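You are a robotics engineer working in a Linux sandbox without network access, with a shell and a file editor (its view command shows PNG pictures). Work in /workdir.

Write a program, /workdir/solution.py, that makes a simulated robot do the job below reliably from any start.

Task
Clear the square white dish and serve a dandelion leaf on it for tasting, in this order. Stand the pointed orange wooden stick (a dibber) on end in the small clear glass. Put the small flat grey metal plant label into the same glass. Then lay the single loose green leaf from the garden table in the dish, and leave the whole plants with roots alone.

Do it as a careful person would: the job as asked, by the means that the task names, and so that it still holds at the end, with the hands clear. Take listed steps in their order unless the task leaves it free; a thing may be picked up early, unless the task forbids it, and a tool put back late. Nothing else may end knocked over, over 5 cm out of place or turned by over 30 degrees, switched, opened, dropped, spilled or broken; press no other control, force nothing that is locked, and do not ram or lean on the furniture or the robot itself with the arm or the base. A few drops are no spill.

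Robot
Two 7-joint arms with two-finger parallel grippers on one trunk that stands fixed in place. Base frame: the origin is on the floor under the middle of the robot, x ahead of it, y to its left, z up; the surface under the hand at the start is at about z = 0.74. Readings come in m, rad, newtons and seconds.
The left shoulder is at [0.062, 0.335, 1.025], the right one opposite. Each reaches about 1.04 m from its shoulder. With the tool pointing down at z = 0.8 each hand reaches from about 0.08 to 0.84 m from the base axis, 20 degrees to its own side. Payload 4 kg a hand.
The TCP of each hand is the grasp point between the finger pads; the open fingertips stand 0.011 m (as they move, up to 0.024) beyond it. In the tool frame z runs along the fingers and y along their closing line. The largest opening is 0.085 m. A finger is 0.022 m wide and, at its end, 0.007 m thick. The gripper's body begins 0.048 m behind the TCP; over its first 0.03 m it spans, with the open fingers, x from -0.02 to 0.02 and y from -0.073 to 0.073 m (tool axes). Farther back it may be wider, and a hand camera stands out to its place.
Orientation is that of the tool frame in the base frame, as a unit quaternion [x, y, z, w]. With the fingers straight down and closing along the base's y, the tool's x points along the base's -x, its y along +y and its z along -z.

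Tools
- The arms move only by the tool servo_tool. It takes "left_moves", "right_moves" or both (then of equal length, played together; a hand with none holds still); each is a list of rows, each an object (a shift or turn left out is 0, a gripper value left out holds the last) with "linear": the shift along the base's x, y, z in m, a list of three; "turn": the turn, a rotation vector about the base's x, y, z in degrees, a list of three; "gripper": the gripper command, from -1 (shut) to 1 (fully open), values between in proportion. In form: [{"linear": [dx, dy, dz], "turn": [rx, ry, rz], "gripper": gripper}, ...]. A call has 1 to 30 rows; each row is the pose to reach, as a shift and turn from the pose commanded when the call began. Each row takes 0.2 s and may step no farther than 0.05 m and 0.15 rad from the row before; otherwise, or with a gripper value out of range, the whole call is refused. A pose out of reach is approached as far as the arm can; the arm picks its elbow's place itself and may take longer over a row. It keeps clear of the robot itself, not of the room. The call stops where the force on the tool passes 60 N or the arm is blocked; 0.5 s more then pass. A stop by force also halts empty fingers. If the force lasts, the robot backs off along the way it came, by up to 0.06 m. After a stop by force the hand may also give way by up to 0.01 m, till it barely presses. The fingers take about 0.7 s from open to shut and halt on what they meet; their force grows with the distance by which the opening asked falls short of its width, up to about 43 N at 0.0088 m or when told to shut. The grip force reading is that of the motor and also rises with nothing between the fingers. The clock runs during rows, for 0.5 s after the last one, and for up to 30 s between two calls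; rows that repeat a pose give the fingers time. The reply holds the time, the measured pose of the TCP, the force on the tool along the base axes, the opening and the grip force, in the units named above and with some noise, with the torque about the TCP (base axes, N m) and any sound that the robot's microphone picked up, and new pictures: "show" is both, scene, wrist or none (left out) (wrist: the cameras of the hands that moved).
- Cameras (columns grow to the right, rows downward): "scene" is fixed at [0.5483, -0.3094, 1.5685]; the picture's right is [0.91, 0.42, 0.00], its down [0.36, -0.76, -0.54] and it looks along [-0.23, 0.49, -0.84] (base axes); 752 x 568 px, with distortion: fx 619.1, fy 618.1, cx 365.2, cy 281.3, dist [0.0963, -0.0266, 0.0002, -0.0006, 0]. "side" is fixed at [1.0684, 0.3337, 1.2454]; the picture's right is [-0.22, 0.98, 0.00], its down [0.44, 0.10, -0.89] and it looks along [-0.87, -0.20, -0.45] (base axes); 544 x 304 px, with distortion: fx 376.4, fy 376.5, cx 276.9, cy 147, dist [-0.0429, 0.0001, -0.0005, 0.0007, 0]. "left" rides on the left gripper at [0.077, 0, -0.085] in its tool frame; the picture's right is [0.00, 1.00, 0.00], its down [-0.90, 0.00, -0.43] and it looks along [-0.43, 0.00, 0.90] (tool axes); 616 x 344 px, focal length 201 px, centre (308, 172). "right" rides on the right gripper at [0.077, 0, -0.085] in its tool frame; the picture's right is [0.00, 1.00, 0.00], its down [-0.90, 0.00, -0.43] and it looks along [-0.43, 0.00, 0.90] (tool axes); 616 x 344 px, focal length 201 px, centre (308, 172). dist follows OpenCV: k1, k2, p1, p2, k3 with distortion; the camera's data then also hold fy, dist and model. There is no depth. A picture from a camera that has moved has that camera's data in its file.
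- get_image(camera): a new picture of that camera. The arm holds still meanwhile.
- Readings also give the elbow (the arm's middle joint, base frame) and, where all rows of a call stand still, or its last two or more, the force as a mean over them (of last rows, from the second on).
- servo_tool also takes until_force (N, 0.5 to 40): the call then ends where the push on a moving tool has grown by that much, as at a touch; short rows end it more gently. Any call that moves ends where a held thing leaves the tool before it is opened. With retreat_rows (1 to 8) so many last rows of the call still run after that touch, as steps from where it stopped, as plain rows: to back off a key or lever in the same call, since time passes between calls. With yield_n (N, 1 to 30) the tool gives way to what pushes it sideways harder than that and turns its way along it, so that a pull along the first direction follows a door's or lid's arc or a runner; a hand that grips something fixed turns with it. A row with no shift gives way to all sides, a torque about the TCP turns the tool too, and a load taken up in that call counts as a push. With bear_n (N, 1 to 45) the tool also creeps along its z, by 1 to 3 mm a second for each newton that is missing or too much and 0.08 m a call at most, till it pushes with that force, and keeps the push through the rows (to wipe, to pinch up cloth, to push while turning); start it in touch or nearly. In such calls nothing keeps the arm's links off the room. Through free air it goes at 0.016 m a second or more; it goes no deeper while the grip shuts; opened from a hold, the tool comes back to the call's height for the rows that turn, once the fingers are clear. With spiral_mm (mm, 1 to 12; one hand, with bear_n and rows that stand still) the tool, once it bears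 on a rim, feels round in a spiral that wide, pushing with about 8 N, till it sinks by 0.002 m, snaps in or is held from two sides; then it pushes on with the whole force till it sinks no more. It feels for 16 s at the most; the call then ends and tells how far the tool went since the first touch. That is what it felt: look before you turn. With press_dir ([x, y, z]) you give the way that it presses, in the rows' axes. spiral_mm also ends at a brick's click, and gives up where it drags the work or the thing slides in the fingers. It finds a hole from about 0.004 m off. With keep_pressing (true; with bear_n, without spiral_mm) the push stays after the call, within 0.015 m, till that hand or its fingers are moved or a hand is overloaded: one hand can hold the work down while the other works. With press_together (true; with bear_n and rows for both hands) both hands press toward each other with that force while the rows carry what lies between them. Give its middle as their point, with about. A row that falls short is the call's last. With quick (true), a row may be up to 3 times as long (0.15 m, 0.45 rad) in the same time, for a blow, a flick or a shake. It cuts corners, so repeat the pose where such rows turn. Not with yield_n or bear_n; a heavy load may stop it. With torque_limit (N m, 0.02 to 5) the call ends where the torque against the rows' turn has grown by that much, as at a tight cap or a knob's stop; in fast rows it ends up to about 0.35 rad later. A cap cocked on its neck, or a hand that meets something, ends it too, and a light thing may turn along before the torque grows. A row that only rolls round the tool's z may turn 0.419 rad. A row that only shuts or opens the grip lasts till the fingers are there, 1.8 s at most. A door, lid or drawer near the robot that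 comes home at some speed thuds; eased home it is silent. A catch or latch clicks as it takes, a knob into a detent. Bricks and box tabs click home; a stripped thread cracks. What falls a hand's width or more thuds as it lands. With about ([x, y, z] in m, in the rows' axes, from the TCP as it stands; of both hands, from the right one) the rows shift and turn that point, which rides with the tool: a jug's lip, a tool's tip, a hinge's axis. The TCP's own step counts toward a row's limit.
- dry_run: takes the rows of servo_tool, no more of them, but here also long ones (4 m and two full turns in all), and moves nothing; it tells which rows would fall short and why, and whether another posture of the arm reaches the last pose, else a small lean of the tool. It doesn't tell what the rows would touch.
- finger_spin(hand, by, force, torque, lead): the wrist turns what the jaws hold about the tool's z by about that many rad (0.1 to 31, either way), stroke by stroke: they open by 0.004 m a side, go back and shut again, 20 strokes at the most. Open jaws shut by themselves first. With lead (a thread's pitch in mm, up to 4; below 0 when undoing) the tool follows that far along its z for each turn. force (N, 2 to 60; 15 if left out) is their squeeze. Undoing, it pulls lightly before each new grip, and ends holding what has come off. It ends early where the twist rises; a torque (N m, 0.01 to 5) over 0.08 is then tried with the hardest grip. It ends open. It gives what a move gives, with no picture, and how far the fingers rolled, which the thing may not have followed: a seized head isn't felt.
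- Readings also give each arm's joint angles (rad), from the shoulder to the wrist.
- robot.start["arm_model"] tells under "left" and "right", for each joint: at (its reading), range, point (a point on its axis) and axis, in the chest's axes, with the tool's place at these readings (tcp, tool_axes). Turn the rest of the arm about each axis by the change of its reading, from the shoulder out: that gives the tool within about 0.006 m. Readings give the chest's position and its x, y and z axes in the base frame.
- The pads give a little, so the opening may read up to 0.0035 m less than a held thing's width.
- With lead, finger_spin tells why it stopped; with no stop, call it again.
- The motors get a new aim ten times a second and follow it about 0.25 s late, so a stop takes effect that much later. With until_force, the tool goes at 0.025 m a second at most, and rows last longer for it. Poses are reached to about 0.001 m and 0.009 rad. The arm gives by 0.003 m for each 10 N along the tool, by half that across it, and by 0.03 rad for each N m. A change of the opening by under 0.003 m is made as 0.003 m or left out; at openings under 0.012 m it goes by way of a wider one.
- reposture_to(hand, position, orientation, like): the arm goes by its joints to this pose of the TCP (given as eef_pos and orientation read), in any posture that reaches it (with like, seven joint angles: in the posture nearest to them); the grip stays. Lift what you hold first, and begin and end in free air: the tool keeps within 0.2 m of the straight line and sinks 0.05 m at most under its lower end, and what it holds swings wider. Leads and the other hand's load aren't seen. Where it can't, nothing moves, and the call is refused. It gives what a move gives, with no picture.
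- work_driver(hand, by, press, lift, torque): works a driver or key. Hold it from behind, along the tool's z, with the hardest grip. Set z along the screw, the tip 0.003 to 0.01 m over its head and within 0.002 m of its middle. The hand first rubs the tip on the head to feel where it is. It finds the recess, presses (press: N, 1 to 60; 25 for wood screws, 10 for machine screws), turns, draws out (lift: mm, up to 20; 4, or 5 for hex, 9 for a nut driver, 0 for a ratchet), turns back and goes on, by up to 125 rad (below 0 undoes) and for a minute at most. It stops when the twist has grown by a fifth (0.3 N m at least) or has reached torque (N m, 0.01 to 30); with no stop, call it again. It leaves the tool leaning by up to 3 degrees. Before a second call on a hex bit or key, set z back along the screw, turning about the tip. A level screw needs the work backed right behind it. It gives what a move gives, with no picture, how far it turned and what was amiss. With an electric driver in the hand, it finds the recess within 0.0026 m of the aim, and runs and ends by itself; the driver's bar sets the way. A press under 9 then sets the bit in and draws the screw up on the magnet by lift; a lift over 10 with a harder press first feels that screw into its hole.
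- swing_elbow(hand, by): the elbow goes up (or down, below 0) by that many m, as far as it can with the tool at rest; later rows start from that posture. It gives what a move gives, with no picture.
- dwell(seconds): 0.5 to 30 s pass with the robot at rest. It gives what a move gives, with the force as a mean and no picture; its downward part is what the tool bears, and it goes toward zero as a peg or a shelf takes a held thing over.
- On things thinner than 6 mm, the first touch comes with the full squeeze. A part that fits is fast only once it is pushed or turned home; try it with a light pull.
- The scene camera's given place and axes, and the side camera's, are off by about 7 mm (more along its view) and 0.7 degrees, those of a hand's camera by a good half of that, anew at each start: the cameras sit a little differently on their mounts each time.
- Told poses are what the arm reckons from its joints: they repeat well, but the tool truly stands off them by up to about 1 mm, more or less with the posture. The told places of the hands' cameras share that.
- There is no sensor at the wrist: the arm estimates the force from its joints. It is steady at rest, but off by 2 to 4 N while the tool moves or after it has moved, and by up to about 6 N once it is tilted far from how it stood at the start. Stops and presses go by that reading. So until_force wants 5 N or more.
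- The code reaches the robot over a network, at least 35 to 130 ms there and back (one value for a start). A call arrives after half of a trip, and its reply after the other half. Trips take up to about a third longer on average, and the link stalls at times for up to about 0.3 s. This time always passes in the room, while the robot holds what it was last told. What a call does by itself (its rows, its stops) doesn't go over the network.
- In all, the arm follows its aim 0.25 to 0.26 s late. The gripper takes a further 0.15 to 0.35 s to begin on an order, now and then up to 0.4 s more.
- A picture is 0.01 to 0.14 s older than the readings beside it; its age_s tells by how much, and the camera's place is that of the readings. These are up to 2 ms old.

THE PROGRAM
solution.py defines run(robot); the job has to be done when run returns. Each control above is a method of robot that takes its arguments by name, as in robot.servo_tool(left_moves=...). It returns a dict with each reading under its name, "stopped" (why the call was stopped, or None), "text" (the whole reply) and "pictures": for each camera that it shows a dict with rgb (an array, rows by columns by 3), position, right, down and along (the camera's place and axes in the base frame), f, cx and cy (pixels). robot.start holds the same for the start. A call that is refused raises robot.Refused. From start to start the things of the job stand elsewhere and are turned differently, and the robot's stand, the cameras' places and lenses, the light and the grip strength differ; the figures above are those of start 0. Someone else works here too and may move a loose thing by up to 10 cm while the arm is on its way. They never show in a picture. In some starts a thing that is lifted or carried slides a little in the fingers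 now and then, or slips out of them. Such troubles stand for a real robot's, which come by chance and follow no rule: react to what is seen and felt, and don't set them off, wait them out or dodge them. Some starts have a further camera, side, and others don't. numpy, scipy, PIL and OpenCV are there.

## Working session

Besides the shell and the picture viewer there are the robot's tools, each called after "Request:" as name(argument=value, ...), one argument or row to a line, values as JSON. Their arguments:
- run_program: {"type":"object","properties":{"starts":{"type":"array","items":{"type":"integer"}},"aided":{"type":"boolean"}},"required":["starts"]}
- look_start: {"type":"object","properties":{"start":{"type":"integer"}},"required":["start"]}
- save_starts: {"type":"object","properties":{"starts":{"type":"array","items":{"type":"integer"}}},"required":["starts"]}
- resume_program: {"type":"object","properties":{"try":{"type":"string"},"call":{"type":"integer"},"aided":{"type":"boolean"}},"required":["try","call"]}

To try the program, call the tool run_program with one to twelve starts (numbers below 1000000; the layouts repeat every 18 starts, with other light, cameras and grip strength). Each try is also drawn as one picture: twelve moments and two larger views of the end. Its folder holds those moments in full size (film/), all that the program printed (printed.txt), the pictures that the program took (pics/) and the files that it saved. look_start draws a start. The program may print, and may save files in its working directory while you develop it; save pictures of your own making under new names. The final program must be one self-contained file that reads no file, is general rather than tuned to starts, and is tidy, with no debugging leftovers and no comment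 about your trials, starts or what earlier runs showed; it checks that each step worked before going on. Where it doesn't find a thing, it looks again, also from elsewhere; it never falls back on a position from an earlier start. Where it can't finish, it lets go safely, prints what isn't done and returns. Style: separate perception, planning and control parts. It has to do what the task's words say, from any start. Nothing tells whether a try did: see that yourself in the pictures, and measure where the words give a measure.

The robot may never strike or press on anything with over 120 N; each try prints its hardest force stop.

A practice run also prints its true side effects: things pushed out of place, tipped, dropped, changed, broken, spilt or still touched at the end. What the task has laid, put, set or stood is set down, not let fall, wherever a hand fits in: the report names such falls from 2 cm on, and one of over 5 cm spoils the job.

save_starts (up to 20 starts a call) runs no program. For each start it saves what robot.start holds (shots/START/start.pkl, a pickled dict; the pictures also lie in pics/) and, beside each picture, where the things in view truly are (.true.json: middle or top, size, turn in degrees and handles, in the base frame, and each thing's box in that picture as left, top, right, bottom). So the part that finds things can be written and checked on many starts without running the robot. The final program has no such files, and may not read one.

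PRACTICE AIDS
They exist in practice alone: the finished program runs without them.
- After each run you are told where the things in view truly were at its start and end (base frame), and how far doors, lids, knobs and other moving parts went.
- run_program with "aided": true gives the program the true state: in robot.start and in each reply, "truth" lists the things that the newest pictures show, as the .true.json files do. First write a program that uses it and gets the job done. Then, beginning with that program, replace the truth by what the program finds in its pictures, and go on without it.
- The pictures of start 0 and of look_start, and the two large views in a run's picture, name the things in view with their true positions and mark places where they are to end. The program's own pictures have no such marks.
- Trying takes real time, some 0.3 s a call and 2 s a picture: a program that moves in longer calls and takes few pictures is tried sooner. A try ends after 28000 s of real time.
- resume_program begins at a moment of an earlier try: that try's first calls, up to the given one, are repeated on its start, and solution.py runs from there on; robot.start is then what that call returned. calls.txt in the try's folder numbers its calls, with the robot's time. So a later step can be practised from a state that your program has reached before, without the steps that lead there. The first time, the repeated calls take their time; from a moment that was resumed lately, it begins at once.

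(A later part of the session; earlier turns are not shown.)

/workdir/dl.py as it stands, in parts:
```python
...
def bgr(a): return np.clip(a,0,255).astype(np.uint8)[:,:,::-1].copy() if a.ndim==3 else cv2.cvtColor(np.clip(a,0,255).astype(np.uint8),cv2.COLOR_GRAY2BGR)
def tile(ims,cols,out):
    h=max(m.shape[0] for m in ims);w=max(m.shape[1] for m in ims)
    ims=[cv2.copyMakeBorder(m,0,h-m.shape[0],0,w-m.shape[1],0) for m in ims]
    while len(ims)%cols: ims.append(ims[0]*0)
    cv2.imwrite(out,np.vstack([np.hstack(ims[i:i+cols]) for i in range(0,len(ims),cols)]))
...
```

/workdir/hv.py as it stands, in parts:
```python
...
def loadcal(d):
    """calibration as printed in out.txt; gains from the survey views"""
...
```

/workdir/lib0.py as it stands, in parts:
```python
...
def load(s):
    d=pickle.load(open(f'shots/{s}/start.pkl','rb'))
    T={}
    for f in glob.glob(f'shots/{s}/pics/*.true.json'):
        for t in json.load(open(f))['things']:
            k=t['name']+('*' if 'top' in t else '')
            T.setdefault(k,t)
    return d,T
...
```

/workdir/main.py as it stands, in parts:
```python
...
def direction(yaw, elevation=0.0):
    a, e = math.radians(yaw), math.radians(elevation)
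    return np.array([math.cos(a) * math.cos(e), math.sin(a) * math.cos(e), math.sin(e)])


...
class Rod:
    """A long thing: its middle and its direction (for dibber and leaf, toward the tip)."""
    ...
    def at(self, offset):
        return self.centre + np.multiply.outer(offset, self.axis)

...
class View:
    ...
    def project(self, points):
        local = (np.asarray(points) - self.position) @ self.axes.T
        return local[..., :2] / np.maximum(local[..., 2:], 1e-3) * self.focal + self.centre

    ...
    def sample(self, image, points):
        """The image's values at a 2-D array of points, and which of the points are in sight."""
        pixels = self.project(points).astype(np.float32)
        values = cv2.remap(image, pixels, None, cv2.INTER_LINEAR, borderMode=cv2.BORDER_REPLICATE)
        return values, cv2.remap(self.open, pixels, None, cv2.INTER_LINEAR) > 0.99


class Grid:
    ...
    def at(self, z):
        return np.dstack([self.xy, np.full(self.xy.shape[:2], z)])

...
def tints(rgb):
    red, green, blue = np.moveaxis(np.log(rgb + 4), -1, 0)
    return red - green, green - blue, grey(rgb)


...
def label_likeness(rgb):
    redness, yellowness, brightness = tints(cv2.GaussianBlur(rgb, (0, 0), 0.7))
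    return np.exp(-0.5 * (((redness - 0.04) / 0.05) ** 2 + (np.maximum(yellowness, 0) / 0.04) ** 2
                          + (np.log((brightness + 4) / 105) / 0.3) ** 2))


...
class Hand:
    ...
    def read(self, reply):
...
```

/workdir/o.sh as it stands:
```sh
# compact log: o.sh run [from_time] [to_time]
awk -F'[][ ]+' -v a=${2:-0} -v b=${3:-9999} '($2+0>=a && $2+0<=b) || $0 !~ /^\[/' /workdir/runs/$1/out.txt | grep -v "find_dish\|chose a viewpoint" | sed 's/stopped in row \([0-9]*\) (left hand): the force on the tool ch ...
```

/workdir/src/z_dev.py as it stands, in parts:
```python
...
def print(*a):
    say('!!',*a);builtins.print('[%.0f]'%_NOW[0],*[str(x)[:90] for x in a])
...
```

Request:
run_program(
  starts=[111,113,122,123,125,109,114,116],
)

```text
start 111: the program ran to its end; ended at 198 s after 112 calls; force stops 0; side effects: none; picture: runs/027_start111/film.png
truly, at the start (base frame, m): wooden dibber middle [0.53, 0.112, 0.76], turned 161.0 degrees; small glass top [0.54, 0.392, 0.749], turned -116.0 degrees; zinc plant label middle [0.565, 0.121, 0.747], turned -22.0 degrees; dandelion leaf middle [0.52, -0.171, 0.741], its own corners [[0.468, -0.118, 0.741], [0.531, -0.215, 0.743], [0.564, -0.204, 0.743], [0.473, -0.114, 0.741]], 100% lying open; dish top [0.578, 0.141, 0.746], turned 71.0 degrees; twine spool middle [0.556, 0.036, 0.778], turned 90.0 degrees; small glass middle [0.54, 0.392, 0.769], turned -116.0 degrees; twine end middle [0.602, 0.032, 0.752]; short twine middle [0.641, -0.023, 0.741]; twine coil middle [0.642, 0.064, 0.742]; square dish middle [0.577, 0.141, 0.749], turned 71.0 degrees; cigarette stub middle [0.711, 0.046, 0.76], turned 98.0 degrees; cigarette stub middle [0.718, 0.036, 0.753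], turned 170.0 degrees; cigarette stub middle [0.725, 0.048, 0.76], turned 78.0 degrees; wooden salad bowl middle [0.765, 0.46, 0.795], turned 90.0 degrees; cigarette stub middle [0.717, 0.058, 0.753], turned 174.0 degrees
truly, at the end (base frame, m): wooden dibber middle [0.531, 0.409, 0.812], turned 119.0 degrees; small glass top [0.54, 0.392, 0.749], turned -116.0 degrees; zinc plant label middle [0.541, 0.392, 0.777], turned -62.0 degrees; dandelion leaf middle [0.576, 0.145, 0.75], its own corners [[0.534, 0.2, 0.755], [0.574, 0.102, 0.747], [0.609, 0.101, 0.752], [0.532, 0.195, 0.759]], 100% lying open; dish top [0.577, 0.141, 0.746], turned 71.0 degrees; square dish middle [0.577, 0.141, 0.749], turned 71.0 degrees; twine spool middle [0.556, 0.036, 0.778], turned 90.0 degrees; twine end middle [0.602, 0.032, 0.752]; twine coil middle [0.642, 0.064, 0.742]; cigarette stub middle [0.711, 0.046, 0.76], turned 98.0 degrees; cigarette stub middle [0.722, 0.069, 0.753], turned -178.0 degrees; cigarette stub middle [0.717, 0.058, 0.753], turned 174.0 degrees; cigarette stub middle [0.725, 0.048, 0.76], turned 78.0 degrees; small glass middle [0.54, 0.392, 0.769], turned -116.0 degrees; ashtray middle [0.72, 0.052, 0.753], turned 90.0 degrees; cigarette stub middle [0.724, 0.047, 0.753], turned -174.0 degrees
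[198] The job is done.

start 113: the program ran to its end; ended at 194 s after 113 calls; force stops 0; side effects: none; picture: runs/027_start113/film.png
truly, at the start (base frame, m): wooden dibber middle [0.48, 0.163, 0.76], turned 161.0 degrees; small glass top [0.514, 0.43, 0.749], turned 143.0 degrees; zinc plant label middle [0.514, 0.171, 0.747], turned -22.0 degrees; dandelion leaf middle [0.47, -0.121, 0.741], its own corners [[0.418, -0.068, 0.741], [0.481, -0.165, 0.743], [0.514, -0.154, 0.743], [0.423, -0.064, 0.741]], 100% lying open; dish top [0.527, 0.191, 0.746], turned 71.0 degrees; small glass middle [0.514, 0.43, 0.769], turned 143.0 degrees; twine spool middle [0.506, 0.086, 0.778], turned 90.0 degrees; wooden salad bowl middle [0.715, 0.51, 0.795], turned 90.0 degrees; twine end middle [0.552, 0.082, 0.752]; short twine middle [0.591, 0.027, 0.741]; square dish middle [0.527, 0.191, 0.749], turned 71.0 degrees; twine coil middle [0.592, 0.114, 0.742]; cigarette stub middle [0.661, 0.096, 0.76], turned 98.0 degrees; cigarette stub middle [0.668, 0.086, 0.753], turned 170.0 degrees; cigarette stub middle [0.675, 0.098, 0.76], turned 78.0 degrees; cigarette stub middle [0.667, 0.108, 0.753], turned 174.0 degrees
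truly, at the end (base frame, m): wooden dibber middle [0.509, 0.451, 0.812], turned 105.0 degrees; small glass top [0.514, 0.43, 0.749], turned 143.0 degrees; zinc plant label middle [0.51, 0.427, 0.771], turned -51.0 degrees; dandelion leaf middle [0.52, 0.193, 0.749], its own corners [[0.489, 0.257, 0.753], [0.517, 0.149, 0.748], [0.552, 0.148, 0.751], [0.489, 0.255, 0.759]], 100% lying open; dish top [0.528, 0.192, 0.746], turned 71.0 degrees; square dish middle [0.528, 0.192, 0.749], turned 71.0 degrees; twine spool middle [0.506, 0.086, 0.778], turned 90.0 degrees; twine end middle [0.552, 0.082, 0.752]; twine coil middle [0.592, 0.114, 0.742]; small glass middle [0.514, 0.43, 0.769], turned 143.0 degrees; cigarette stub middle [0.661, 0.096, 0.76], turned 98.0 degrees; cigarette stub middle [0.672, 0.119, 0.753], turned -178.0 degrees; cigarette stub middle [0.667, 0.108, 0.753], turned 174.0 degrees; cigarette stub middle [0.675, 0.098, 0.76], turned 78.0 degrees; ashtray middle [0.67, 0.102, 0.753], turned 90.0 degrees; cigarette stub middle [0.674, 0.097, 0.753], turned -174.0 degrees
[194] The job is done.

start 122: the program ran to its end; ended at 216 s after 122 calls; force stops 0; side effects: none; picture: runs/027_start122/film.png
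truly, at the start (base frame, m): wooden dibber middle [0.48, 0.162, 0.76], turned 161.0 degrees; small glass top [0.661, 0.196, 0.749], turned -76.0 degrees; zinc plant label middle [0.515, 0.171, 0.747], turned -22.0 degrees; dandelion leaf middle [0.47, -0.121, 0.741], its own corners [[0.418, -0.068, 0.741], [0.481, -0.165, 0.743], [0.514, -0.154, 0.743], [0.423, -0.064, 0.741]], 100% lying open; dish top [0.528, 0.191, 0.746], turned 71.0 degrees; square dish middle [0.527, 0.191, 0.749], turned 71.0 degrees; twine spool middle [0.506, 0.086, 0.778], turned 90.0 degrees; small glass middle [0.661, 0.196, 0.769], turned -76.0 degrees; twine end middle [0.552, 0.082, 0.752]; twine coil middle [0.592, 0.114, 0.742]; short twine middle [0.591, 0.027, 0.741]; cigarette stub middle [0.661, 0.096, 0.76], turned 98.0 degrees; cigarette stub middle [0.672, 0.119, 0.753], turned -178.0 degrees; cigarette stub middle [0.667, 0.108, 0.753], turned 174.0 degrees; cigarette stub middle [0.675, 0.098, 0.76], turned 78.0 degrees; ashtray middle [0.67, 0.102, 0.753], turned 90.0 degrees
truly, at the end (base frame, m): wooden dibber middle [0.672, 0.212, 0.812], turned 61.0 degrees; small glass top [0.661, 0.196, 0.749], turned -76.0 degrees; zinc plant label middle [0.656, 0.197, 0.771], turned -96.0 degrees; dandelion leaf middle [0.519, 0.193, 0.75], its own corners [[0.486, 0.255, 0.756], [0.515, 0.149, 0.748], [0.55, 0.148, 0.752], [0.488, 0.254, 0.762]], 100% lying open; dish top [0.528, 0.191, 0.746], turned 71.0 degrees; square dish middle [0.528, 0.191, 0.749], turned 71.0 degrees; twine spool middle [0.506, 0.086, 0.778], turned 90.0 degrees; small glass middle [0.661, 0.196, 0.769], turned -76.0 degrees; twine end middle [0.552, 0.082, 0.752]; twine coil middle [0.592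, 0.114, 0.742]; cigarette stub middle [0.661, 0.096, 0.76], turned 98.0 degrees; cigarette stub middle [0.672, 0.119, 0.753], turned -178.0 degrees; cigarette stub middle [0.667, 0.108, 0.753], turned 174.0 degrees; cigarette stub middle [0.675, 0.098, 0.76], turned 78.0 degrees; ashtray middle [0.67, 0.102, 0.753], turned 90.0 degrees; cigarette stub middle [0.674, 0.097, 0.753], turned -174.0 degrees
[216] The job is done.

start 123: the program ran to its end; ended at 240 s after 140 calls; force stops 0; side effects: none; picture: runs/027_start123/film.png
truly, at the start (base frame, m): wooden dibber middle [0.48, 0.113, 0.76], turned 161.0 degrees; small glass top [0.41, 0.011, 0.749], turned -141.0 degrees; zinc plant label middle [0.514, 0.121, 0.747], turned -22.0 degrees; dandelion leaf middle [0.47, -0.171, 0.741], its own corners [[0.418, -0.118, 0.741], [0.481, -0.215, 0.743], [0.514, -0.204, 0.743], [0.423, -0.114, 0.741]], 100% lying open; dish top [0.527, 0.141, 0.746], turned 71.0 degrees; square dish middle [0.527, 0.141, 0.749], turned 71.0 degrees; twine spool middle [0.506, 0.036, 0.778], turned 90.0 degrees; chopping board middle [0.714, -0.21, 0.744], turned -48.0 degrees; short twine middle [0.591, -0.023, 0.741]; small glass middle [0.41, 0.011, 0.769], turned -141.0 degrees; twine end middle [0.552, 0.032, 0.752]; twine coil middle [0.592, 0.064, 0.742]; cigarette stub middle [0.672, 0.069, 0.753], turned -178.0 degrees; cigarette stub middle [0.661, 0.046, 0.76], turned 98.0 degrees; cigarette stub middle [0.667, 0.058, 0.753], turned 174.0 degrees; wooden salad bowl middle [0.715, 0.46, 0.795], turned 90.0 degrees
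truly, at the end (base frame, m): wooden dibber middle [0.4, -0.006, 0.812], turned -120.0 degrees; small glass top [0.41, 0.011, 0.749], turned -141.0 degrees; zinc plant label middle [0.405, 0.017, 0.771], turned 39.0 degrees; dandelion leaf middle [0.526, 0.155, 0.752], its own corners [[0.513, 0.197, 0.779], [0.53, 0.114, 0.757], [0.563, 0.122, 0.747], [0.507, 0.198, 0.778]], 100% lying open; dish top [0.527, 0.141, 0.746], turned 71.0 degrees; square dish middle [0.527, 0.141, 0.749], turned 71.0 degrees; twine spool middle [0.506, 0.036, 0.778], turned 90.0 degrees; twine end middle [0.552, 0.032, 0.752]; twine coil middle [0.592, 0.064, 0.742]; small glass middle [0.41, 0.011, 0.769], turned -141.0 degrees; cigarette stub middle [0.661, 0.046, 0.76], turned 98.0 degrees; cigarette stub middle [0.672, 0.069, 0.753], turned -178.0 degrees; cigarette stub middle [0.667, 0.058, 0.753], turned 174.0 degrees; cigarette stub middle [0.675, 0.048, 0.76], turned 78.0 degrees; ashtray middle [0.67, 0.052, 0.753], turned 90.0 degrees; cigarette stub middle [0.674, 0.047, 0.753], turned -174.0 degrees
[240] The job is done.

start 125: the program ran to its end; ended at 194 s after 113 calls; force stops 0; side effects: none; picture: runs/027_start125/film.png
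truly, at the start (base frame, m): wooden dibber middle [0.48, 0.163, 0.76], turned 161.0 degrees; small glass top [0.527, 0.403, 0.749], turned -158.0 degrees; zinc plant label middle [0.514, 0.171, 0.747], turned -22.0 degrees; dandelion leaf middle [0.47, -0.121, 0.741], its own corners [[0.418, -0.068, 0.741], [0.481, -0.165, 0.743], [0.514, -0.154, 0.743], [0.423, -0.064, 0.741]], 100% lying open; dish top [0.527, 0.191, 0.746], turned 71.0 degrees; small glass middle [0.527, 0.403, 0.769], turned -158.0 degrees; twine spool middle [0.506, 0.086, 0.778], turned 90.0 degrees; wooden salad bowl middle [0.715, 0.51, 0.795], turned 90.0 degrees; twine end middle [0.552, 0.082, 0.752]; short twine middle [0.591, 0.027, 0.741]; twine coil middle [0.592, 0.114, 0.742]; square dish middle [0.527, 0.191, 0.749], turned 71.0 degrees; cigarette stub middle [0.661, 0.096, 0.76], turned 98.0 degrees; cigarette stub middle [0.668, 0.086, 0.753], turned 170.0 degrees; cigarette stub middle [0.675, 0.098, 0.76], turned 78.0 degrees; cigarette stub middle [0.667, 0.108, 0.753], turned 174.0 degrees
truly, at the end (base frame, m): wooden dibber middle [0.522, 0.423, 0.811], turned 104.0 degrees; small glass top [0.527, 0.403, 0.749], turned -158.0 degrees; zinc plant label middle [0.53, 0.397, 0.774], turned -75.0 degrees; dandelion leaf middle [0.522, 0.194, 0.75], its own corners [[0.485, 0.256, 0.756], [0.52, 0.15, 0.747], [0.555, 0.151, 0.751], [0.484, 0.252, 0.761]], 100% lying open; dish top [0.528, 0.191, 0.746], turned 71.0 degrees; square dish middle [0.528, 0.192, 0.749], turned 71.0 degrees; twine spool middle [0.506, 0.086, 0.778], turned 90.0 degrees; twine end middle [0.552, 0.082, 0.752]; twine coil middle [0.592, 0.114, 0.742]; small glass middle [0.527, 0.403, 0.769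], turned -158.0 degrees; cigarette stub middle [0.661, 0.096, 0.76], turned 98.0 degrees; cigarette stub middle [0.672, 0.119, 0.753], turned -178.0 degrees; cigarette stub middle [0.667, 0.108, 0.753], turned 174.0 degrees; cigarette stub middle [0.675, 0.098, 0.76], turned 78.0 degrees; ashtray middle [0.67, 0.102, 0.753], turned 90.0 degrees; cigarette stub middle [0.674, 0.097, 0.753], turned -174.0 degrees
[194] The job is done.

start 109: the program ran to its end; ended at 208 s after 117 calls; force stops 0; side effects: none; picture: runs/027_start109/film.png
truly, at the start (base frame, m): wooden dibber middle [0.53, 0.163, 0.76], turned 161.0 degrees; small glass top [0.39, 0.251, 0.749], turned -46.0 degrees; zinc plant label middle [0.564, 0.171, 0.747], turned -22.0 degrees; dandelion leaf middle [0.52, -0.121, 0.741], its own corners [[0.468, -0.068, 0.741], [0.531, -0.165, 0.743], [0.564, -0.154, 0.743], [0.473, -0.064, 0.741]], 100% lying open; dish top [0.577, 0.191, 0.746], turned 71.0 degrees; small glass middle [0.39, 0.251, 0.769], turned -46.0 degrees; twine spool middle [0.556, 0.086, 0.778], turned 90.0 degrees; wooden salad bowl middle [0.765, 0.51, 0.795], turned 90.0 degrees; square dish middle [0.577, 0.191, 0.749], turned 71.0 degrees; twine end middle [0.602, 0.082, 0.752]; short twine middle [0.641, 0.027, 0.741]; twine coil middle [0.642, 0.114, 0.742]; dandelion flower middle [0.838, 0.298, 0.748], turned 124.0 degrees; cigarette stub middle [0.722, 0.12, 0.753], turned -178.0 degrees; dandelion flower middle [0.866, 0.338, 0.748], turned 113.0 degrees; cigarette stub middle [0.717, 0.109, 0.753], turned 174.0 degrees
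truly, at the end (base frame, m): wooden dibber middle [0.371, 0.256, 0.812], turned 163.0 degrees; small glass top [0.39, 0.251, 0.749], turned -46.0 degrees; zinc plant label middle [0.39, 0.252, 0.777], turned -13.0 degrees; dandelion leaf middle [0.573, 0.196, 0.749], its own corners [[0.542, 0.26, 0.747], [0.569, 0.153, 0.75], [0.604, 0.151, 0.749], [0.546, 0.261, 0.753]], 100% lying open; dish top [0.577, 0.192, 0.746], turned 71.0 degrees; square dish middle [0.577, 0.192, 0.749], turned 71.0 degrees; twine spool middle [0.556, 0.086, 0.778], turned 90.0 degrees; twine end middle [0.602, 0.082, 0.752]; small glass middle [0.39, 0.251, 0.769], turned -46.0 degrees; twine coil middle [0.642, 0.114, 0.742]; cigarette stub middle [0.711, 0.097, 0.76], turned 98.0 degrees; cigarette stub middle [0.722, 0.12, 0.753], turned -178.0 degrees; cigarette stub middle [0.717, 0.109, 0.753], turned 174.0 degrees; cigarette stub middle [0.725, 0.099, 0.76], turned 78.0 degrees; ashtray middle [0.72, 0.103, 0.753], turned 90.0 degrees; cigarette stub middle [0.724, 0.098, 0.753], turned -174.0 degrees
[208] The job is done.

start 114: the program ran to its end; ended at 205 s after 118 calls; force stops 0; side effects: none; picture: runs/027_start114/film.png
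truly, at the start (base frame, m): wooden dibber middle [0.48, 0.163, 0.76], turned 161.0 degrees; small glass top [0.46, 0.468, 0.749], turned 87.0 degrees; zinc plant label middle [0.514, 0.171, 0.747], turned -22.0 degrees; dandelion leaf middle [0.47, -0.121, 0.741], its own corners [[0.418, -0.068, 0.741], [0.481, -0.165, 0.743], [0.514, -0.154, 0.743], [0.423, -0.064, 0.741]], 100% lying open; dish top [0.527, 0.191, 0.746], turned 71.0 degrees; twine spool middle [0.506, 0.086, 0.778], turned 90.0 degrees; small glass middle [0.46, 0.468, 0.769], turned 87.0 degrees; twine end middle [0.552, 0.082, 0.752]; short twine middle [0.591, 0.027, 0.741]; wooden salad bowl middle [0.715, 0.51, 0.795], turned 90.0 degrees; twine coil middle [0.592, 0.114, 0.742]; square dish middle [0.527, 0.191, 0.749], turned 71.0 degrees; cigarette stub middle [0.661, 0.096, 0.76], turned 98.0 degrees; cigarette stub middle [0.668, 0.086, 0.753], turned 170.0 degrees; cigarette stub middle [0.675, 0.098, 0.76], turned 78.0 degrees; cigarette stub middle [0.667, 0.108, 0.753], turned 174.0 degrees
truly, at the end (base frame, m): wooden dibber middle [0.446, 0.482, 0.812], turned 142.0 degrees; small glass top [0.46, 0.468, 0.749], turned 87.0 degrees; zinc plant label middle [0.457, 0.462, 0.772], turned -20.0 degrees; dandelion leaf middle [0.525, 0.193, 0.75], its own corners [[0.486, 0.252, 0.754], [0.523, 0.149, 0.751], [0.558, 0.15, 0.75], [0.486, 0.249, 0.76]], 100% lying open; dish top [0.528, 0.192, 0.746], turned 71.0 degrees; square dish middle [0.528, 0.192, 0.749], turned 71.0 degrees; twine spool middle [0.506, 0.086, 0.778], turned 90.0 degrees; twine end middle [0.552, 0.082, 0.752]; twine coil middle [0.592, 0.114, 0.742]; cigarette stub middle [0.661, 0.096, 0.76],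 turned 98.0 degrees; cigarette stub middle [0.672, 0.119, 0.753], turned -178.0 degrees; cigarette stub middle [0.667, 0.108, 0.753], turned 174.0 degrees; cigarette stub middle [0.675, 0.098, 0.76], turned 78.0 degrees; ashtray middle [0.67, 0.102, 0.753], turned 90.0 degrees; cigarette stub middle [0.674, 0.097, 0.753], turned -174.0 degrees; cigarette stub middle [0.668, 0.086, 0.753], turned 170.0 degrees
[205] The job is done.

start 116: the program ran to its end; ended at 243 s after 142 calls; force stops 0; side effects: none; picture: runs/027_start116/film.png
truly, at the start (base frame, m): wooden dibber middle [0.43, 0.162, 0.76], turned 161.0 degrees; small glass top [0.363, 0.408, 0.749], turned -8.0 degrees; zinc plant label middle [0.465, 0.171, 0.747], turned -22.0 degrees; dandelion leaf middle [0.42, -0.121, 0.741], its own corners [[0.368, -0.068, 0.741], [0.431, -0.165, 0.743], [0.464, -0.154, 0.743], [0.373, -0.064, 0.741]], 100% lying open; dish top [0.478, 0.191, 0.746], turned 71.0 degrees; twine spool middle [0.456, 0.086, 0.778], turned 90.0 degrees; wooden salad bowl middle [0.665, 0.51, 0.795], turned 90.0 degrees; small glass middle [0.363, 0.408, 0.769], turned -8.0 degrees; twine end middle [0.502, 0.082, 0.752]; short twine middle [0.541, 0.027, 0.741]; twine coil middle [0.542, 0.114, 0.742]; square dish middle [0.477, 0.191, 0.749], turned 71.0 degrees; cigarette stub middle [0.611, 0.096, 0.76], turned 98.0 degrees; cigarette stub middle [0.618, 0.086, 0.753], turned 170.0 degrees; cigarette stub middle [0.625, 0.098, 0.76], turned 78.0 degrees; cigarette stub middle [0.617, 0.108, 0.753], turned 174.0 degrees
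truly, at the end (base frame, m): wooden dibber middle [0.344, 0.413, 0.812], turned 166.0 degrees; small glass top [0.363, 0.408, 0.749], turned -8.0 degrees; zinc plant label middle [0.369, 0.405, 0.774], turned -17.0 degrees; dandelion leaf middle [0.472, 0.192, 0.749], its own corners [[0.437, 0.255, 0.754], [0.471, 0.148, 0.747], [0.505, 0.149, 0.751], [0.436, 0.252, 0.759]], 100% lying open; dish top [0.478, 0.191, 0.746], turned 71.0 degrees; square dish middle [0.478, 0.191, 0.749], turned 71.0 degrees; twine spool middle [0.456, 0.086, 0.778], turned 90.0 degrees; twine end middle [0.502, 0.082, 0.752]; twine coil middle [0.542, 0.114, 0.742]; cigarette stub middle [0.611, 0.096, 0.76], turned 98.0 degrees; small glass middle [0.363, 0.408, 0.769], turned -8.0 degrees; cigarette stub middle [0.622, 0.119, 0.753], turned -178.0 degrees; cigarette stub middle [0.617, 0.108, 0.753], turned 174.0 degrees; cigarette stub middle [0.625, 0.098, 0.76], turned 78.0 degrees; ashtray middle [0.62, 0.102, 0.753], turned 90.0 degrees; cigarette stub middle [0.624, 0.097, 0.753], turned -174.0 degrees
[139] the label is no longer where it was
[243] The job is done.
```

View /workdir/runs/027_start123/film.png

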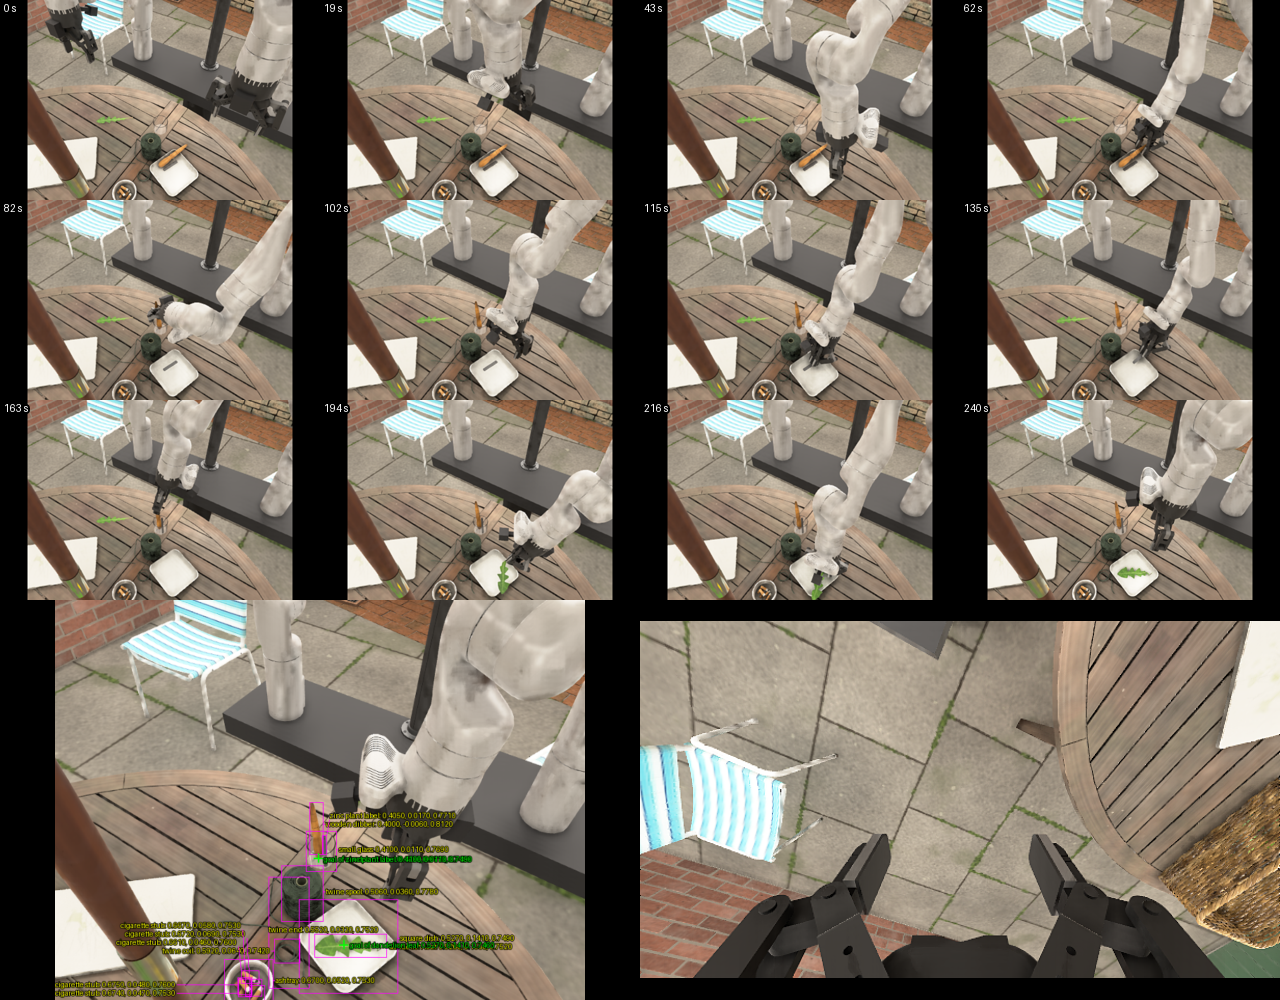

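```bash
cd /workdir; sh o.sh 027_start123 100 | grep -v "dry left"; echo ----; sh o.sh 027_start116 95 165| grep -v "dry left"
```

```text
[103.3 c55] find_lying_label (513.0,121.3,746.7) yaw 157.7 el 0.0 c0.63 
[107.2 c57] chose the label (496.5,128.0,772.0) h158 z(0.32,-0.13,-0.94) room 11.4
[107.9 c58] find_lying_label (513.2,121.2,746.7) yaw 158.6 el 0.0 c0.59 
[112.6 c60]    servo (496.8,127.8,771.6) w 0.0151 gf 0.0 F [0.4, -1.5, 1.9] TOUCH
[115.3 c62]    servo (496.8,127.9,771.6) w 0.0097 gf 23.5 F [0.5, -1.2, 3.8] 
[120.0 c65]    servo (457.2,139.3,785.5) w 0.0205 gf 0.1 F [-0.6, -1.0, 0.7] 
[124.0 c69] find_lying_label (473.2,133.0,754.1) yaw 161.7 el 14.6 c0.4 
[124.0 c69] label_grasps 29
[124.0 c69] label_grasps 29
[128.0 c71] chose the label (449.7,140.8,779.1) h162 z(0.47,-0.16,-0.87) room 49.5
[128.8 c72] find_lying_label (472.8,133.3,754.1) yaw 161.0 el 14.6 c0.43 
[128.8 c72] label_grasps 29
[133.0 c74]    servo (449.6,141.0,779.0) w 0.0194 gf 0.0 F [-0.2, -1.1, 0.5] 
[135.0 c75]    servo (449.6,141.0,779.0) w 0.0101 gf 19.6 F [-0.3, -1.2, 0.5] 
[136.5 c76] label_drops 290
[143.2 c78] chose the glass (415.5,21.2,825.6) h239 z(-0.22,-0.37,-0.90) room 3.9
[144.0 c79] glass_candidates [('(409.0,12.0)', 0.59)] 
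[148.1 c80]    servo (414.8,21.5,825.0) w 0.0101 gf 19.6 F [-0.3, 0.4, 2.3] 
[149.8 c81]    servo (414.8,21.2,825.0) w 0.0151 gf 0.1 F [-0.5, -0.8, 1.0] 
[154.9 c85] glass_candidates [('(410.0,12.0)', 0.6)] 
[163.4 c91] find_standing_dibber (399.6,-6.1,810.5) yaw -120.6 el 74.4 c0.49 
[163.4 c91] label_in_glass 0.42 
[171.6 c95] find_leaf (474.3,-172.9,742.0) yaw -51.5 el 0.0 
[171.6 c95] leaf_grasps 20
[174.7 c97] chose the leaf (446.9,-138.5,764.0) h129 z(-0.00,0.00,-1.00) room 68.4
[175.4 c98] find_leaf (473.3,-171.7,742.0) yaw -51.0 el 0.0 
[175.4 c98] leaf_grasps 20
[179.9 c100]    servo (445.3,-137.1,762.9) w 0.0302 gf 0.5 F [0.0, -0.5, 1.9] TOUCH
[187.1 c102]    servo (445.4,-138.0,763.6) w 0.0014 gf 4.8 F [-1.2, -1.0, 3.6] 
[189.8 c104] leaf_in_fingers 1.0 
[189.8 c104] leaf_lays 12
[193.5 c106] chose the dish (502.6,188.4,779.0) h117 z(0.17,-0.33,-0.93) room 86.0
[194.3 c107] leaf_in_fingers 1.0 
[197.8 c109]    servo (503.9,188.5,779.5) w 0.0014 gf 4.4 F [-0.1, -0.9, 0.4] 
[199.6 c110]    servo (503.9,188.6,779.5) w 0.0194 gf 0.1 F [-0.1, -1.0, 0.5] 
[204.0 c114] leaf_in_dish 0.0 
[207.3 c117] find_leaf (558.8,182.6,742.0) yaw 12.0 el 0.0 
[209.7 c120] find_leaf (559.3,181.0,742.0) yaw 12.7 el 0.0 
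[209.7 c120] leaf_grasps 7
[213.4 c122] chose the leaf (516.4,171.3,769.7) h193 z(-0.00,-0.00,-1.00) room 32.3
[214.2 c123] find_leaf (555.8,178.8,742.0) yaw 10.3 el 0.0 
[214.2 c123] leaf_grasps 6
[218.4 c125]    servo (512.8,170.6,769.6) w 0.0302 gf 0.0 F [-0.2, -0.5, 2.5] TOUCH
[221.3 c127]    servo (513.2,171.3,770.2) w 0.0014 gf 33.8 F [-1.0, 0.1, 5.3] 
[224.1 c129] leaf_in_fingers 1.0 
[224.1 c129] leaf_lays 12
[228.0 c131] chose the dish (502.7,188.8,779.0) h116 z(0.17,-0.34,-0.93) room 86.2
[228.8 c132] leaf_in_fingers 1.0 
[232.3 c134]    servo (503.7,188.6,779.3) w 0.0014 gf 34.0 F [0.5, -1.7, 0.3] 
[234.1 c135]    servo (503.2,188.8,779.3) w 0.0205 gf 0.0 F [-0.4, -1.4, -0.6] 
[238.5 c139] leaf_in_dish 1.0 
[240.3 c140] !! The job is done.
----
[ 98.2 c53] find_standing_dibber (344.3,411.4,810.4) yaw 166.2 el 74.1 c0.63 
[103.2 c56] find_lying_label (465.0,169.5,746.7) yaw 157.9 el 0.0 c0.57 
[107.5 c58] chose the label (448.4,176.2,772.0) h158 z(0.32,-0.13,-0.94) room 13.9
[108.3 c59] find_lying_label (464.9,169.2,746.7) yaw 158.4 el 0.0 c0.53 
[113.0 c61]    servo (448.3,175.9,772.3) w 0.0148 gf 0.7 F [-2.3, 1.9, 3.1] TOUCH
[120.2 c63]    servo (448.7,175.9,772.2) w 0.0097 gf 7.6 F [-1.8, 2.1, 5.0] 
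[124.0 c64]    servo (449.0,176.1,772.2) w 0.0097 gf 21.9 F [-1.8, 2.2, 4.8] 
[128.7 c67]    servo (409.7,187.9,786.2) w 0.0203 gf 0.1 F [-0.5, 1.3, 2.1] 
[133.4 c71] find_lying_label (424.5,180.3,754.1) yaw 161.8 el 14.6 c0.34 
[133.4 c71] label_grasps 29
[133.4 c71] label_grasps 29
[138.4 c77] chose the label (404.5,186.9,779.2) h162 z(0.36,-0.12,-0.93) room 46.3
[139.2 c78] find_lying_label None c0.27 
[139.2 c78] !! the label is no longer where it was
[141.7 c79]    servo (390.2,191.4,816.7) w 0.0281 gf 0.2 F [-1.3, 1.1, 3.1] 
[147.4 c83] glass_candidates [('(363.5,406.5)', 0.71)] 
[156.0 c89] find_standing_dibber (344.5,411.4,810.4) yaw 166.3 el 74.2 c0.64 
[156.0 c89] label_in_glass 0.06 
[161.2 c92] find_lying_label (423.9,180.1,754.2) yaw 162.5 el 15.1 c0.35 
[161.2 c92] label_grasps 32
[161.2 c92] label_grasps 32
```

```bash
cd /workdir; cat > gs.py <<'EOF'
import pickle,glob,sys
for d in sorted(sum((glob.glob('runs/%s_*'%a) for a in sys.argv[1:]),[])):
    try:L=pickle.load(open(d+'/log.pkl','rb'))
    except Exception as e: continue
    t=0;o=[]
    for n,k,r in L:
        if n=='servo_tool' and 'left_moves' in k and 'linear' not in k['left_moves'][0] and 'gripper' in k['left_moves'][0]:
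            w=(k['left_moves'][0]['gripper']+1)*42.5
            if w<12:o.append('%.0f>%.1f %.0fN %.1fs'%(w,r['left_width']*1000,r['left_grip_force'],r['time']-t))
        t=r.get('time') or t
    print(d[5:],' | '.join(o))
EOF
python gs.py 023 024 025 027
```

```text
023_start37 0>13.6 32N 1.9s | 8>9.6 17N 2.0s | 8>10.0 18N 1.9s | 0>1.6 32N 2.0s
023_start38 0>13.3 40N 1.9s | 8>7.9 0N 1.6s | 0>15.1 40N 1.8s | 8>9.7 20N 2.0s | 8>10.1 24N 2.0s | 0>1.1 40N 2.0s
023_start40 0>13.5 23N 1.8s | 8>8.0 0N 1.6s | 0>15.2 24N 1.8s | 0>15.2 24N 1.8s | 0>15.2 23N 1.8s | 0>15.2 24N 1.8s | 0>15.2 24N 2.0s
023_start41 0>13.7 41N 2.0s | 8>7.9 0N 1.8s | 0>14.0 40N 1.9s | 0>1.1 40N 2.0s | 9>8.6 0N 1.8s | 0>2.2 6N 6.2s | 10>10.1 0N 1.7s | 0>1.1 40N 2.0s | 9>8.6 0N 1.6s | 0>1.4 41N 1.9s | 9>8.6 0N 1.6s | 0>1.4 40N 1.9s | 9>9.4 0N 1.8s | 0>1.4 40N 2.3s | 9>8.6 0N 1.8s
023_start43 0>13.7 22N 1.9s | 8>9.5 1N 6.1s | 8>9.5 1N 6.3s | 8>9.5 4N 1.8s | 8>9.5 2N 1.6s | 0>1.5 22N 2.2s
023_start45 0>13.4 39N 1.8s | 8>9.6 3N 1.6s | 8>9.6 4N 1.9s | 8>9.6 20N 2.0s | 8>9.9 22N 1.9s | 0>1.3 38N 2.4s
023_start47 0>13.6 40N 2.0s | 8>10.1 5N 1.9s | 8>9.5 22N 1.8s | 8>10.1 23N 2.0s | 0>1.0 41N 2.0s
023_start50 0>13.7 33N 1.8s | 8>9.5 4N 1.8s | 8>9.5 18N 1.6s | 8>9.9 20N 1.7s | 0>1.5 32N 1.9s
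024_start43 8>9.5 1N 6.1s | 8>9.5 2N 1.8s | 8>9.5 2N 6.1s | 8>9.5 3N 6.2s | 8>9.5 2N 1.8s | 8>9.5 4N 6.2s | 8>9.5 4N 1.6s | 8>9.5 2N 6.1s | 8>9.5 4N 1.5s | 7>9.5 6N 6.2s | 7>9.5 6N 6.1s | 7>9.5 7N 6.2s
025_start37 0>14.0 32N 1.8s | 7>9.6 20N 1.7s | 7>10.0 19N 1.9s | 7>10.0 22N 1.8s | 0>1.2 33N 2.0s
025_start38 0>13.3 40N 2.0s | 7>9.7 25N 1.6s | 7>10.1 24N 1.9s | 0>1.4 40N 2.0s
025_start40 0>13.5 24N 1.8s | 7>9.5 18N 1.8s | 7>10.0 19N 1.9s | 0>1.5 24N 2.6s
025_start41 0>13.7 41N 1.9s | 8>7.9 0N 1.8s | 0>14.0 41N 2.0s | 8>7.9 0N 1.8s | 0>14.0 41N 1.8s | 7>9.7 24N 1.8s | 7>10.1 23N 1.8s | 0>1.1 41N 2.0s
025_start43 0>13.3 21N 1.9s | 7>9.5 8N 6.1s
025_start50 0>13.7 33N 1.8s | 7>9.5 19N 1.9s | 7>9.9 20N 1.9s | 0>1.5 33N 2.2s
027_start109 0>13.1 21N 2.0s | 7>9.7 8N 6.2s | 2>9.7 21N 1.8s | 7>9.9 5N 1.8s | 2>9.9 20N 1.8s | 0>1.6 21N 2.4s
027_start111 0>13.7 45N 2.0s | 7>9.7 26N 2.0s | 7>10.1 28N 1.8s | 0>1.3 45N 2.6s
027_start113 0>13.6 34N 2.0s | 7>9.7 21N 1.8s | 7>9.9 20N 1.9s | 0>1.5 34N 1.9s
027_start114 0>13.4 34N 1.8s | 7>9.6 19N 2.1s | 7>9.9 19N 2.1s | 0>1.3 34N 2.0s
027_start116 0>13.7 22N 1.8s | 7>9.7 8N 6.2s | 2>9.7 22N 3.8s | 7>10.1 5N 6.2s | 2>10.1 21N 1.7s | 0>1.6 22N 2.4s
027_start122 0>13.6 22N 1.8s | 7>9.6 6N 6.2s | 2>9.6 22N 1.7s | 7>9.9 5N 1.9s | 2>9.9 22N 1.8s | 0>1.3 22N 2.0s
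027_start123 0>13.3 33N 1.8s | 7>9.7 24N 1.8s | 7>10.1 20N 2.0s | 0>1.4 5N 6.2s | 0>1.4 34N 1.9s
027_start125 0>13.5 23N 1.8s | 7>9.7 19N 1.5s | 7>10.0 19N 2.0s | 0>1.6 23N 2.3s
```

```bash
cd /workdir; cat hv.py; cat t2.py | head -60
```

```text
from dl import *
import re,copy
def loadcal(d):
    """calibration as printed in out.txt; gains from the survey views"""
    V,L=runviews(d)
    m=re.search(r'calibrate \S+ \((.*?)\) \((.*?)\)',open(d+"/out.txt").read())
    sh=np.array(eval(m[1]))/1000;tw=np.array(eval(m[2]))/57.3;grid=Grid((0.55,0.12),(0.25,0.40),0.004)
    cols=np.concatenate([a[b] for a,b in (v.sample(v.raw,grid.at(0.74)) for v in V[:7])])
    c=Calibration(sh,tw,WOOD/np.median(cols,0))
    for v in V:v.calibrate(c)
    return V,L,c
def calls(d,key):
    return [int(m) for m in re.findall(r'c(\d+)\] '+key,open(d+'/out.txt').read())]
def tdib(v):
    t=tru(v,'wooden dibber');return t and Rod(np.array(t['centre']),direction(t['yaw'],t['tilt']))
from hv import *
import os,dl
_fo=dl.fit_outline;C=[0]
def fo(*a,**k):
    r=_fo(*a,**k);C[0]=r[1];return r
dl.fit_outline=fo
R=[];ims=[]
for d in sorted(glob.glob('runs/02[23]*')):
    V,L,c=loadcal(d)
    T={}
    for v in V[:8]:
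        for t in v.truth:
            if 'top' not in t:T[t['name']]=t
    dish=Dish(at_height(T['square dish']['centre'],TABLE),T['square dish']['yaw'])
    tb=find_table(V[:7]);obs=find_obstacles(V[:7],tb,dish)
    g=[tru(v,'small glass') for v in V];g=[x for x in g if x][-1];glass=Column(at_height(g['centre'],TABLE),GLASS_RADIUS,GLASS_RIM)
    for v in V[7:]:
        t=tru(v,'zinc plant label')
        p=v.position+v.axes[2]*(TABLE-v.position[2])/v.axes[2][2]
        if v.width<0.0145 and v.width>0.005: continue
        r=find_lying_label(v,Grid(p[:2],0.25,0.0015),tb,dish,obs+[glass])
        if r:
            ok=bool(t and flat_distance(t['centre'],r.centre)<0.006)
            u,w=v.project(r.centre).astype(int)
            a=cv2.resize(cv2.getRectSubPix(bgr(v.rgb*1.1),(90,90),(float(u),float(w))),None,fx=1.3,fy=1.3)
            cv2.putText(a,'%s/%d %.2f'%(d[-2:],v.call,C[0]),(1,12),0,0.42,(0,160,0) if ok else (0,0,255),1)
            R.append((ok,C[0],a,d,v.call,r))
    for cl in calls(d,'chose the leaf')[:1]:
        v=[v for v in V if v.call==cl+1][0];ims.append(bgr(v.rgb)[:,200:420])
print('true',np.sort([r[1] for r in R if r[0]]).round(2));print('false',np.sort([r[1] for r in R if not r[0]]).round(2))
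F=sorted([r for r in R if not r[0]],key=lambda r:-r[1])[:30];Tt=sorted([r for r in R if r[0]],key=lambda r:r[1])[:10]
tile([r[2] for r in F+Tt],10,'m.png');tile(ims,5,'m2.png')
```

```bash
cd /workdir; cat dl.py; cat > t8.py <<'EOF'
from hv import *
ims=[]
for d in sorted(glob.glob('runs/027*')):
    V,L,c=loadcal(d)
    txt=open(d+'/out.txt').read()
    ms=re.findall(r'c(\d+)\] find_lying_label \S+ (?:\((.*?)\) yaw (\S+) el (\S+)|None) c(\S+)',txt)
    last=None;k=0
    for m in ms:
        if m[1]: last=(np.array(eval(m[1]))/1000,float(m[3]))
        if last and abs(last[1])>8 and k<2:
            k+=1
            v=[v for v in V if v.call==int(m[0])][0]
            u,w=v.project(last[0])
            a=cv2.getRectSubPix(bgr(v.rgb),(110,110),(float(u),float(w)))
            b=cv2.getRectSubPix((label_likeness(v.rgb)*255).astype(np.uint8),(110,110),(float(u),float(w)))
            a=cv2.resize(np.vstack([a,cv2.cvtColor(b,cv2.COLOR_GRAY2BGR)]),None,fx=1.5,fy=1.5)
            cv2.putText(a,'%s/%d %s'%(d[-3:],v.call,m[4]),(1,12),0,0.45,(0,0,255),1)
            ims.append(a)
tile(ims,8,'m.png')
EOF
python t8.py
```

```text
"""dev helpers"""
import glob,pickle,time,sys
src=''.join(open(f).read() for f in sorted(glob.glob('/workdir/src/[abc]*.py')))
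exec(compile(src,'main','exec'))
np.set_printoptions(precision=4,suppress=True,linewidth=160)
def cal0(): return Calibration(np.zeros(3),np.zeros(3),np.ones(3))
def mkview(r,cal):
    v=View(r['pictures']['left'],Pose(np.array(r['left_eef_pos']),Rotation.from_quat(r['left_orientation']).as_matrix()),r['left_width'],cal)
    v.tag=r.get('tag');v.truth=r.get('truth',[]);v.r=r;return v
def survey(d):
    L=pickle.load(open(d+'/log.pkl','rb'));T={}
    for r in L:
        for t in r.get('truth',[]):
            if 'top' not in t:T[t['name']]=t
    return [mkview(r,cal0()) for r in L],T
DIRS=sorted(glob.glob('/workdir/runs/01[45]_*'),key=lambda d:int(d.split('start')[1]))
def bgr(a): return np.clip(a,0,255).astype(np.uint8)[:,:,::-1].copy() if a.ndim==3 else cv2.cvtColor(np.clip(a,0,255).astype(np.uint8),cv2.COLOR_GRAY2BGR)
def tile(ims,cols,out):
    h=max(m.shape[0] for m in ims);w=max(m.shape[1] for m in ims)
    ims=[cv2.copyMakeBorder(m,0,h-m.shape[0],0,w-m.shape[1],0) for m in ims]
    while len(ims)%cols: ims.append(ims[0]*0)
    cv2.imwrite(out,np.vstack([np.hstack(ims[i:i+cols]) for i in range(0,len(ims),cols)]))
def calsurvey(d):
    V,T=survey(d);q=pickle.load(open("/workdir/cal.pkl","rb"))[d];c=Calibration(q[0],q[1],q[3])
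    for v in V:v.calibrate(c)
    return V,T,c
def runviews(d):
    L=pickle.load(open(d+'/log.pkl','rb'));V=[]
    for i,(n,k,r) in enumerate(L):
        if r.get('pictures') and 'left' in r['pictures']:
            v=mkview(r,cal0());v.call=i;V.append(v)
    return V,L
def tru(v,name):
    for t in v.truth:
        if t['name']==name and 'top' not in t:return t
```

View /workdir/m.png

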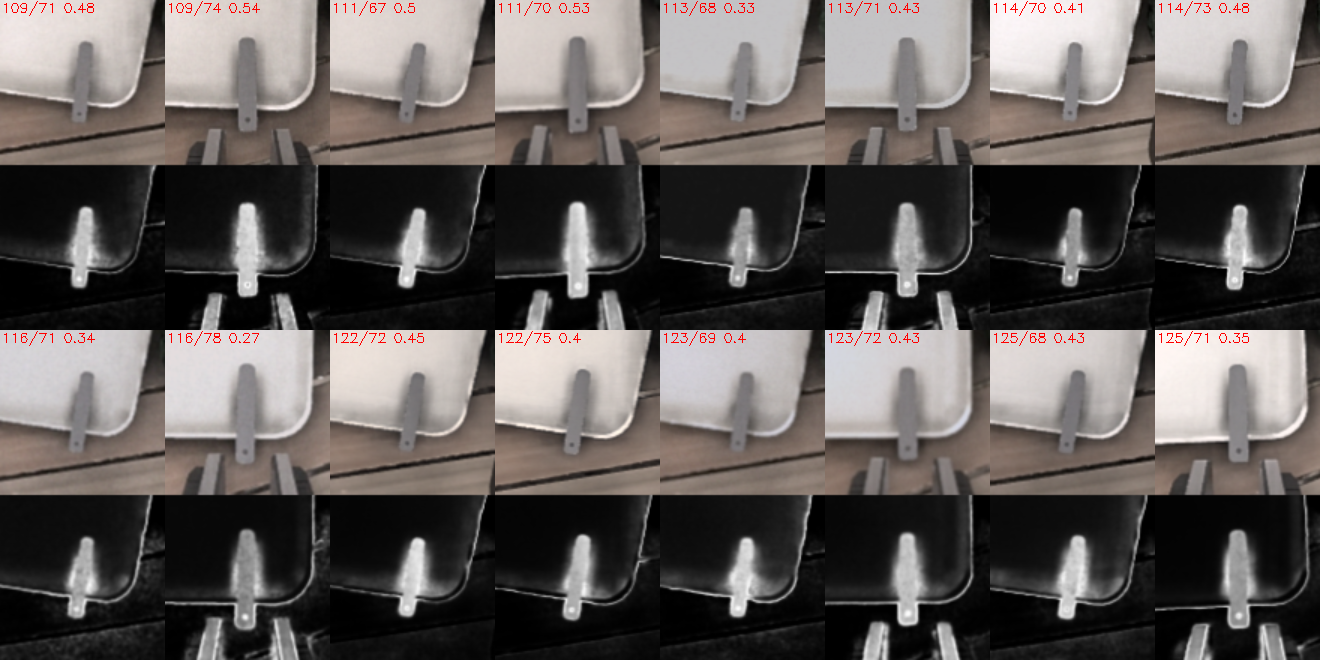

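```bash
cd /workdir; cat > t8.py <<'EOF'
from hv import *
for d in sorted(glob.glob('runs/027*')+glob.glob('runs/025*')):
    V,L,c=loadcal(d)
    txt=open(d+'/out.txt').read()
    ms=re.findall(r'c(\d+)\] find_lying_label \S+ \((.*?)\) yaw (\S+) el (\S+) c(\S+)',txt)
    o=[]
    for m in ms[:4]:
        rod=Rod(np.array(eval(m[1]))/1000,direction(float(m[2]),float(m[3])))
        v=[v for v in V if v.call==int(m[0])][0]
        col=np.median(v.sample(v.rgb,rod.at(np.linspace(-0.022,0.022,20))[None])[0][0],0)
        o.append('el%2.0f c%s (%.2f %.2f %3.0f)'%(abs(float(m[3])),m[4],*tints(col)))
    print(d[5:],' | '.join(o))
EOF
python t8.py
```

```text
025_start37 el 0 c0.72 (0.03 -0.02 131) | el 0 c0.69 (0.03 -0.01 123) | el14 c0.47 (0.03 -0.02 126) | el14 c0.46 (0.03 -0.01 130)
025_start38 el 0 c0.71 (0.02 -0.02 124) | el 0 c0.58 (0.03 -0.02 136) | el14 c0.39 (0.02 -0.02 125) | el14 c0.38 (0.02 -0.02 134)
025_start40 el 0 c0.78 (0.03 -0.02 121) | el 0 c0.69 (0.03 -0.02 120) | el14 c0.43 (0.03 -0.02 126) | el14 c0.46 (0.03 -0.02 122)
025_start41 el 0 c0.82 (0.02 -0.02 121) | el 0 c0.77 (0.03 -0.02 119) | el14 c0.46 (0.02 -0.02 121) | el14 c0.46 (0.03 -0.01 127)
025_start43 el 0 c0.63 (0.02 -0.03 133) | el 0 c0.62 (0.03 -0.04 128) | el 0 c0.6 (0.02 -0.04 132) | el 0 c0.62 (0.02 -0.03 130)
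025_start50 el 0 c0.81 (0.03 -0.02 121) | el 0 c0.62 (0.02 -0.03 127) | el14 c0.45 (0.03 -0.02 126) | el14 c0.38 (0.02 -0.02 136)
027_start109 el 0 c0.73 (0.03 -0.01 129) | el 0 c0.75 (0.04 -0.01 121) | el14 c0.48 (0.04 -0.01 126) | el14 c0.54 (0.03 -0.00 121)
027_start111 el 0 c0.76 (0.03 -0.01 123) | el 0 c0.71 (0.03 -0.01 126) | el15 c0.5 (0.03 -0.01 124) | el15 c0.53 (0.03 -0.01 125)
027_start113 el 0 c0.62 (0.02 -0.01 131) | el 0 c0.69 (0.02 -0.01 124) | el15 c0.33 (0.02 -0.02 133) | el15 c0.43 (0.02 -0.01 129)
027_start114 el 0 c0.73 (0.02 -0.02 127) | el 0 c0.69 (0.01 -0.02 122) | el15 c0.41 (0.02 -0.03 135) | el15 c0.48 (0.01 -0.02 122)
027_start116 el 0 c0.57 (0.02 -0.02 135) | el 0 c0.53 (0.02 -0.03 131) | el15 c0.34 (0.02 -0.02 129) | el15 c0.35 (0.02 -0.03 133)
027_start122 el 0 c0.59 (0.03 -0.02 137) | el 0 c0.72 (0.03 -0.01 122) | el15 c0.45 (0.03 -0.02 119) | el15 c0.4 (0.03 -0.02 129)
027_start123 el 0 c0.63 (0.03 -0.01 122) | el 0 c0.59 (0.03 -0.02 122) | el15 c0.4 (0.03 -0.02 122) | el15 c0.43 (0.03 -0.01 127)
027_start125 el 0 c0.68 (0.02 -0.03 127) | el 0 c0.68 (0.02 -0.02 120) | el14 c0.43 (0.02 -0.02 120) | el15 c0.35 (0.02 -0.02 136)
```

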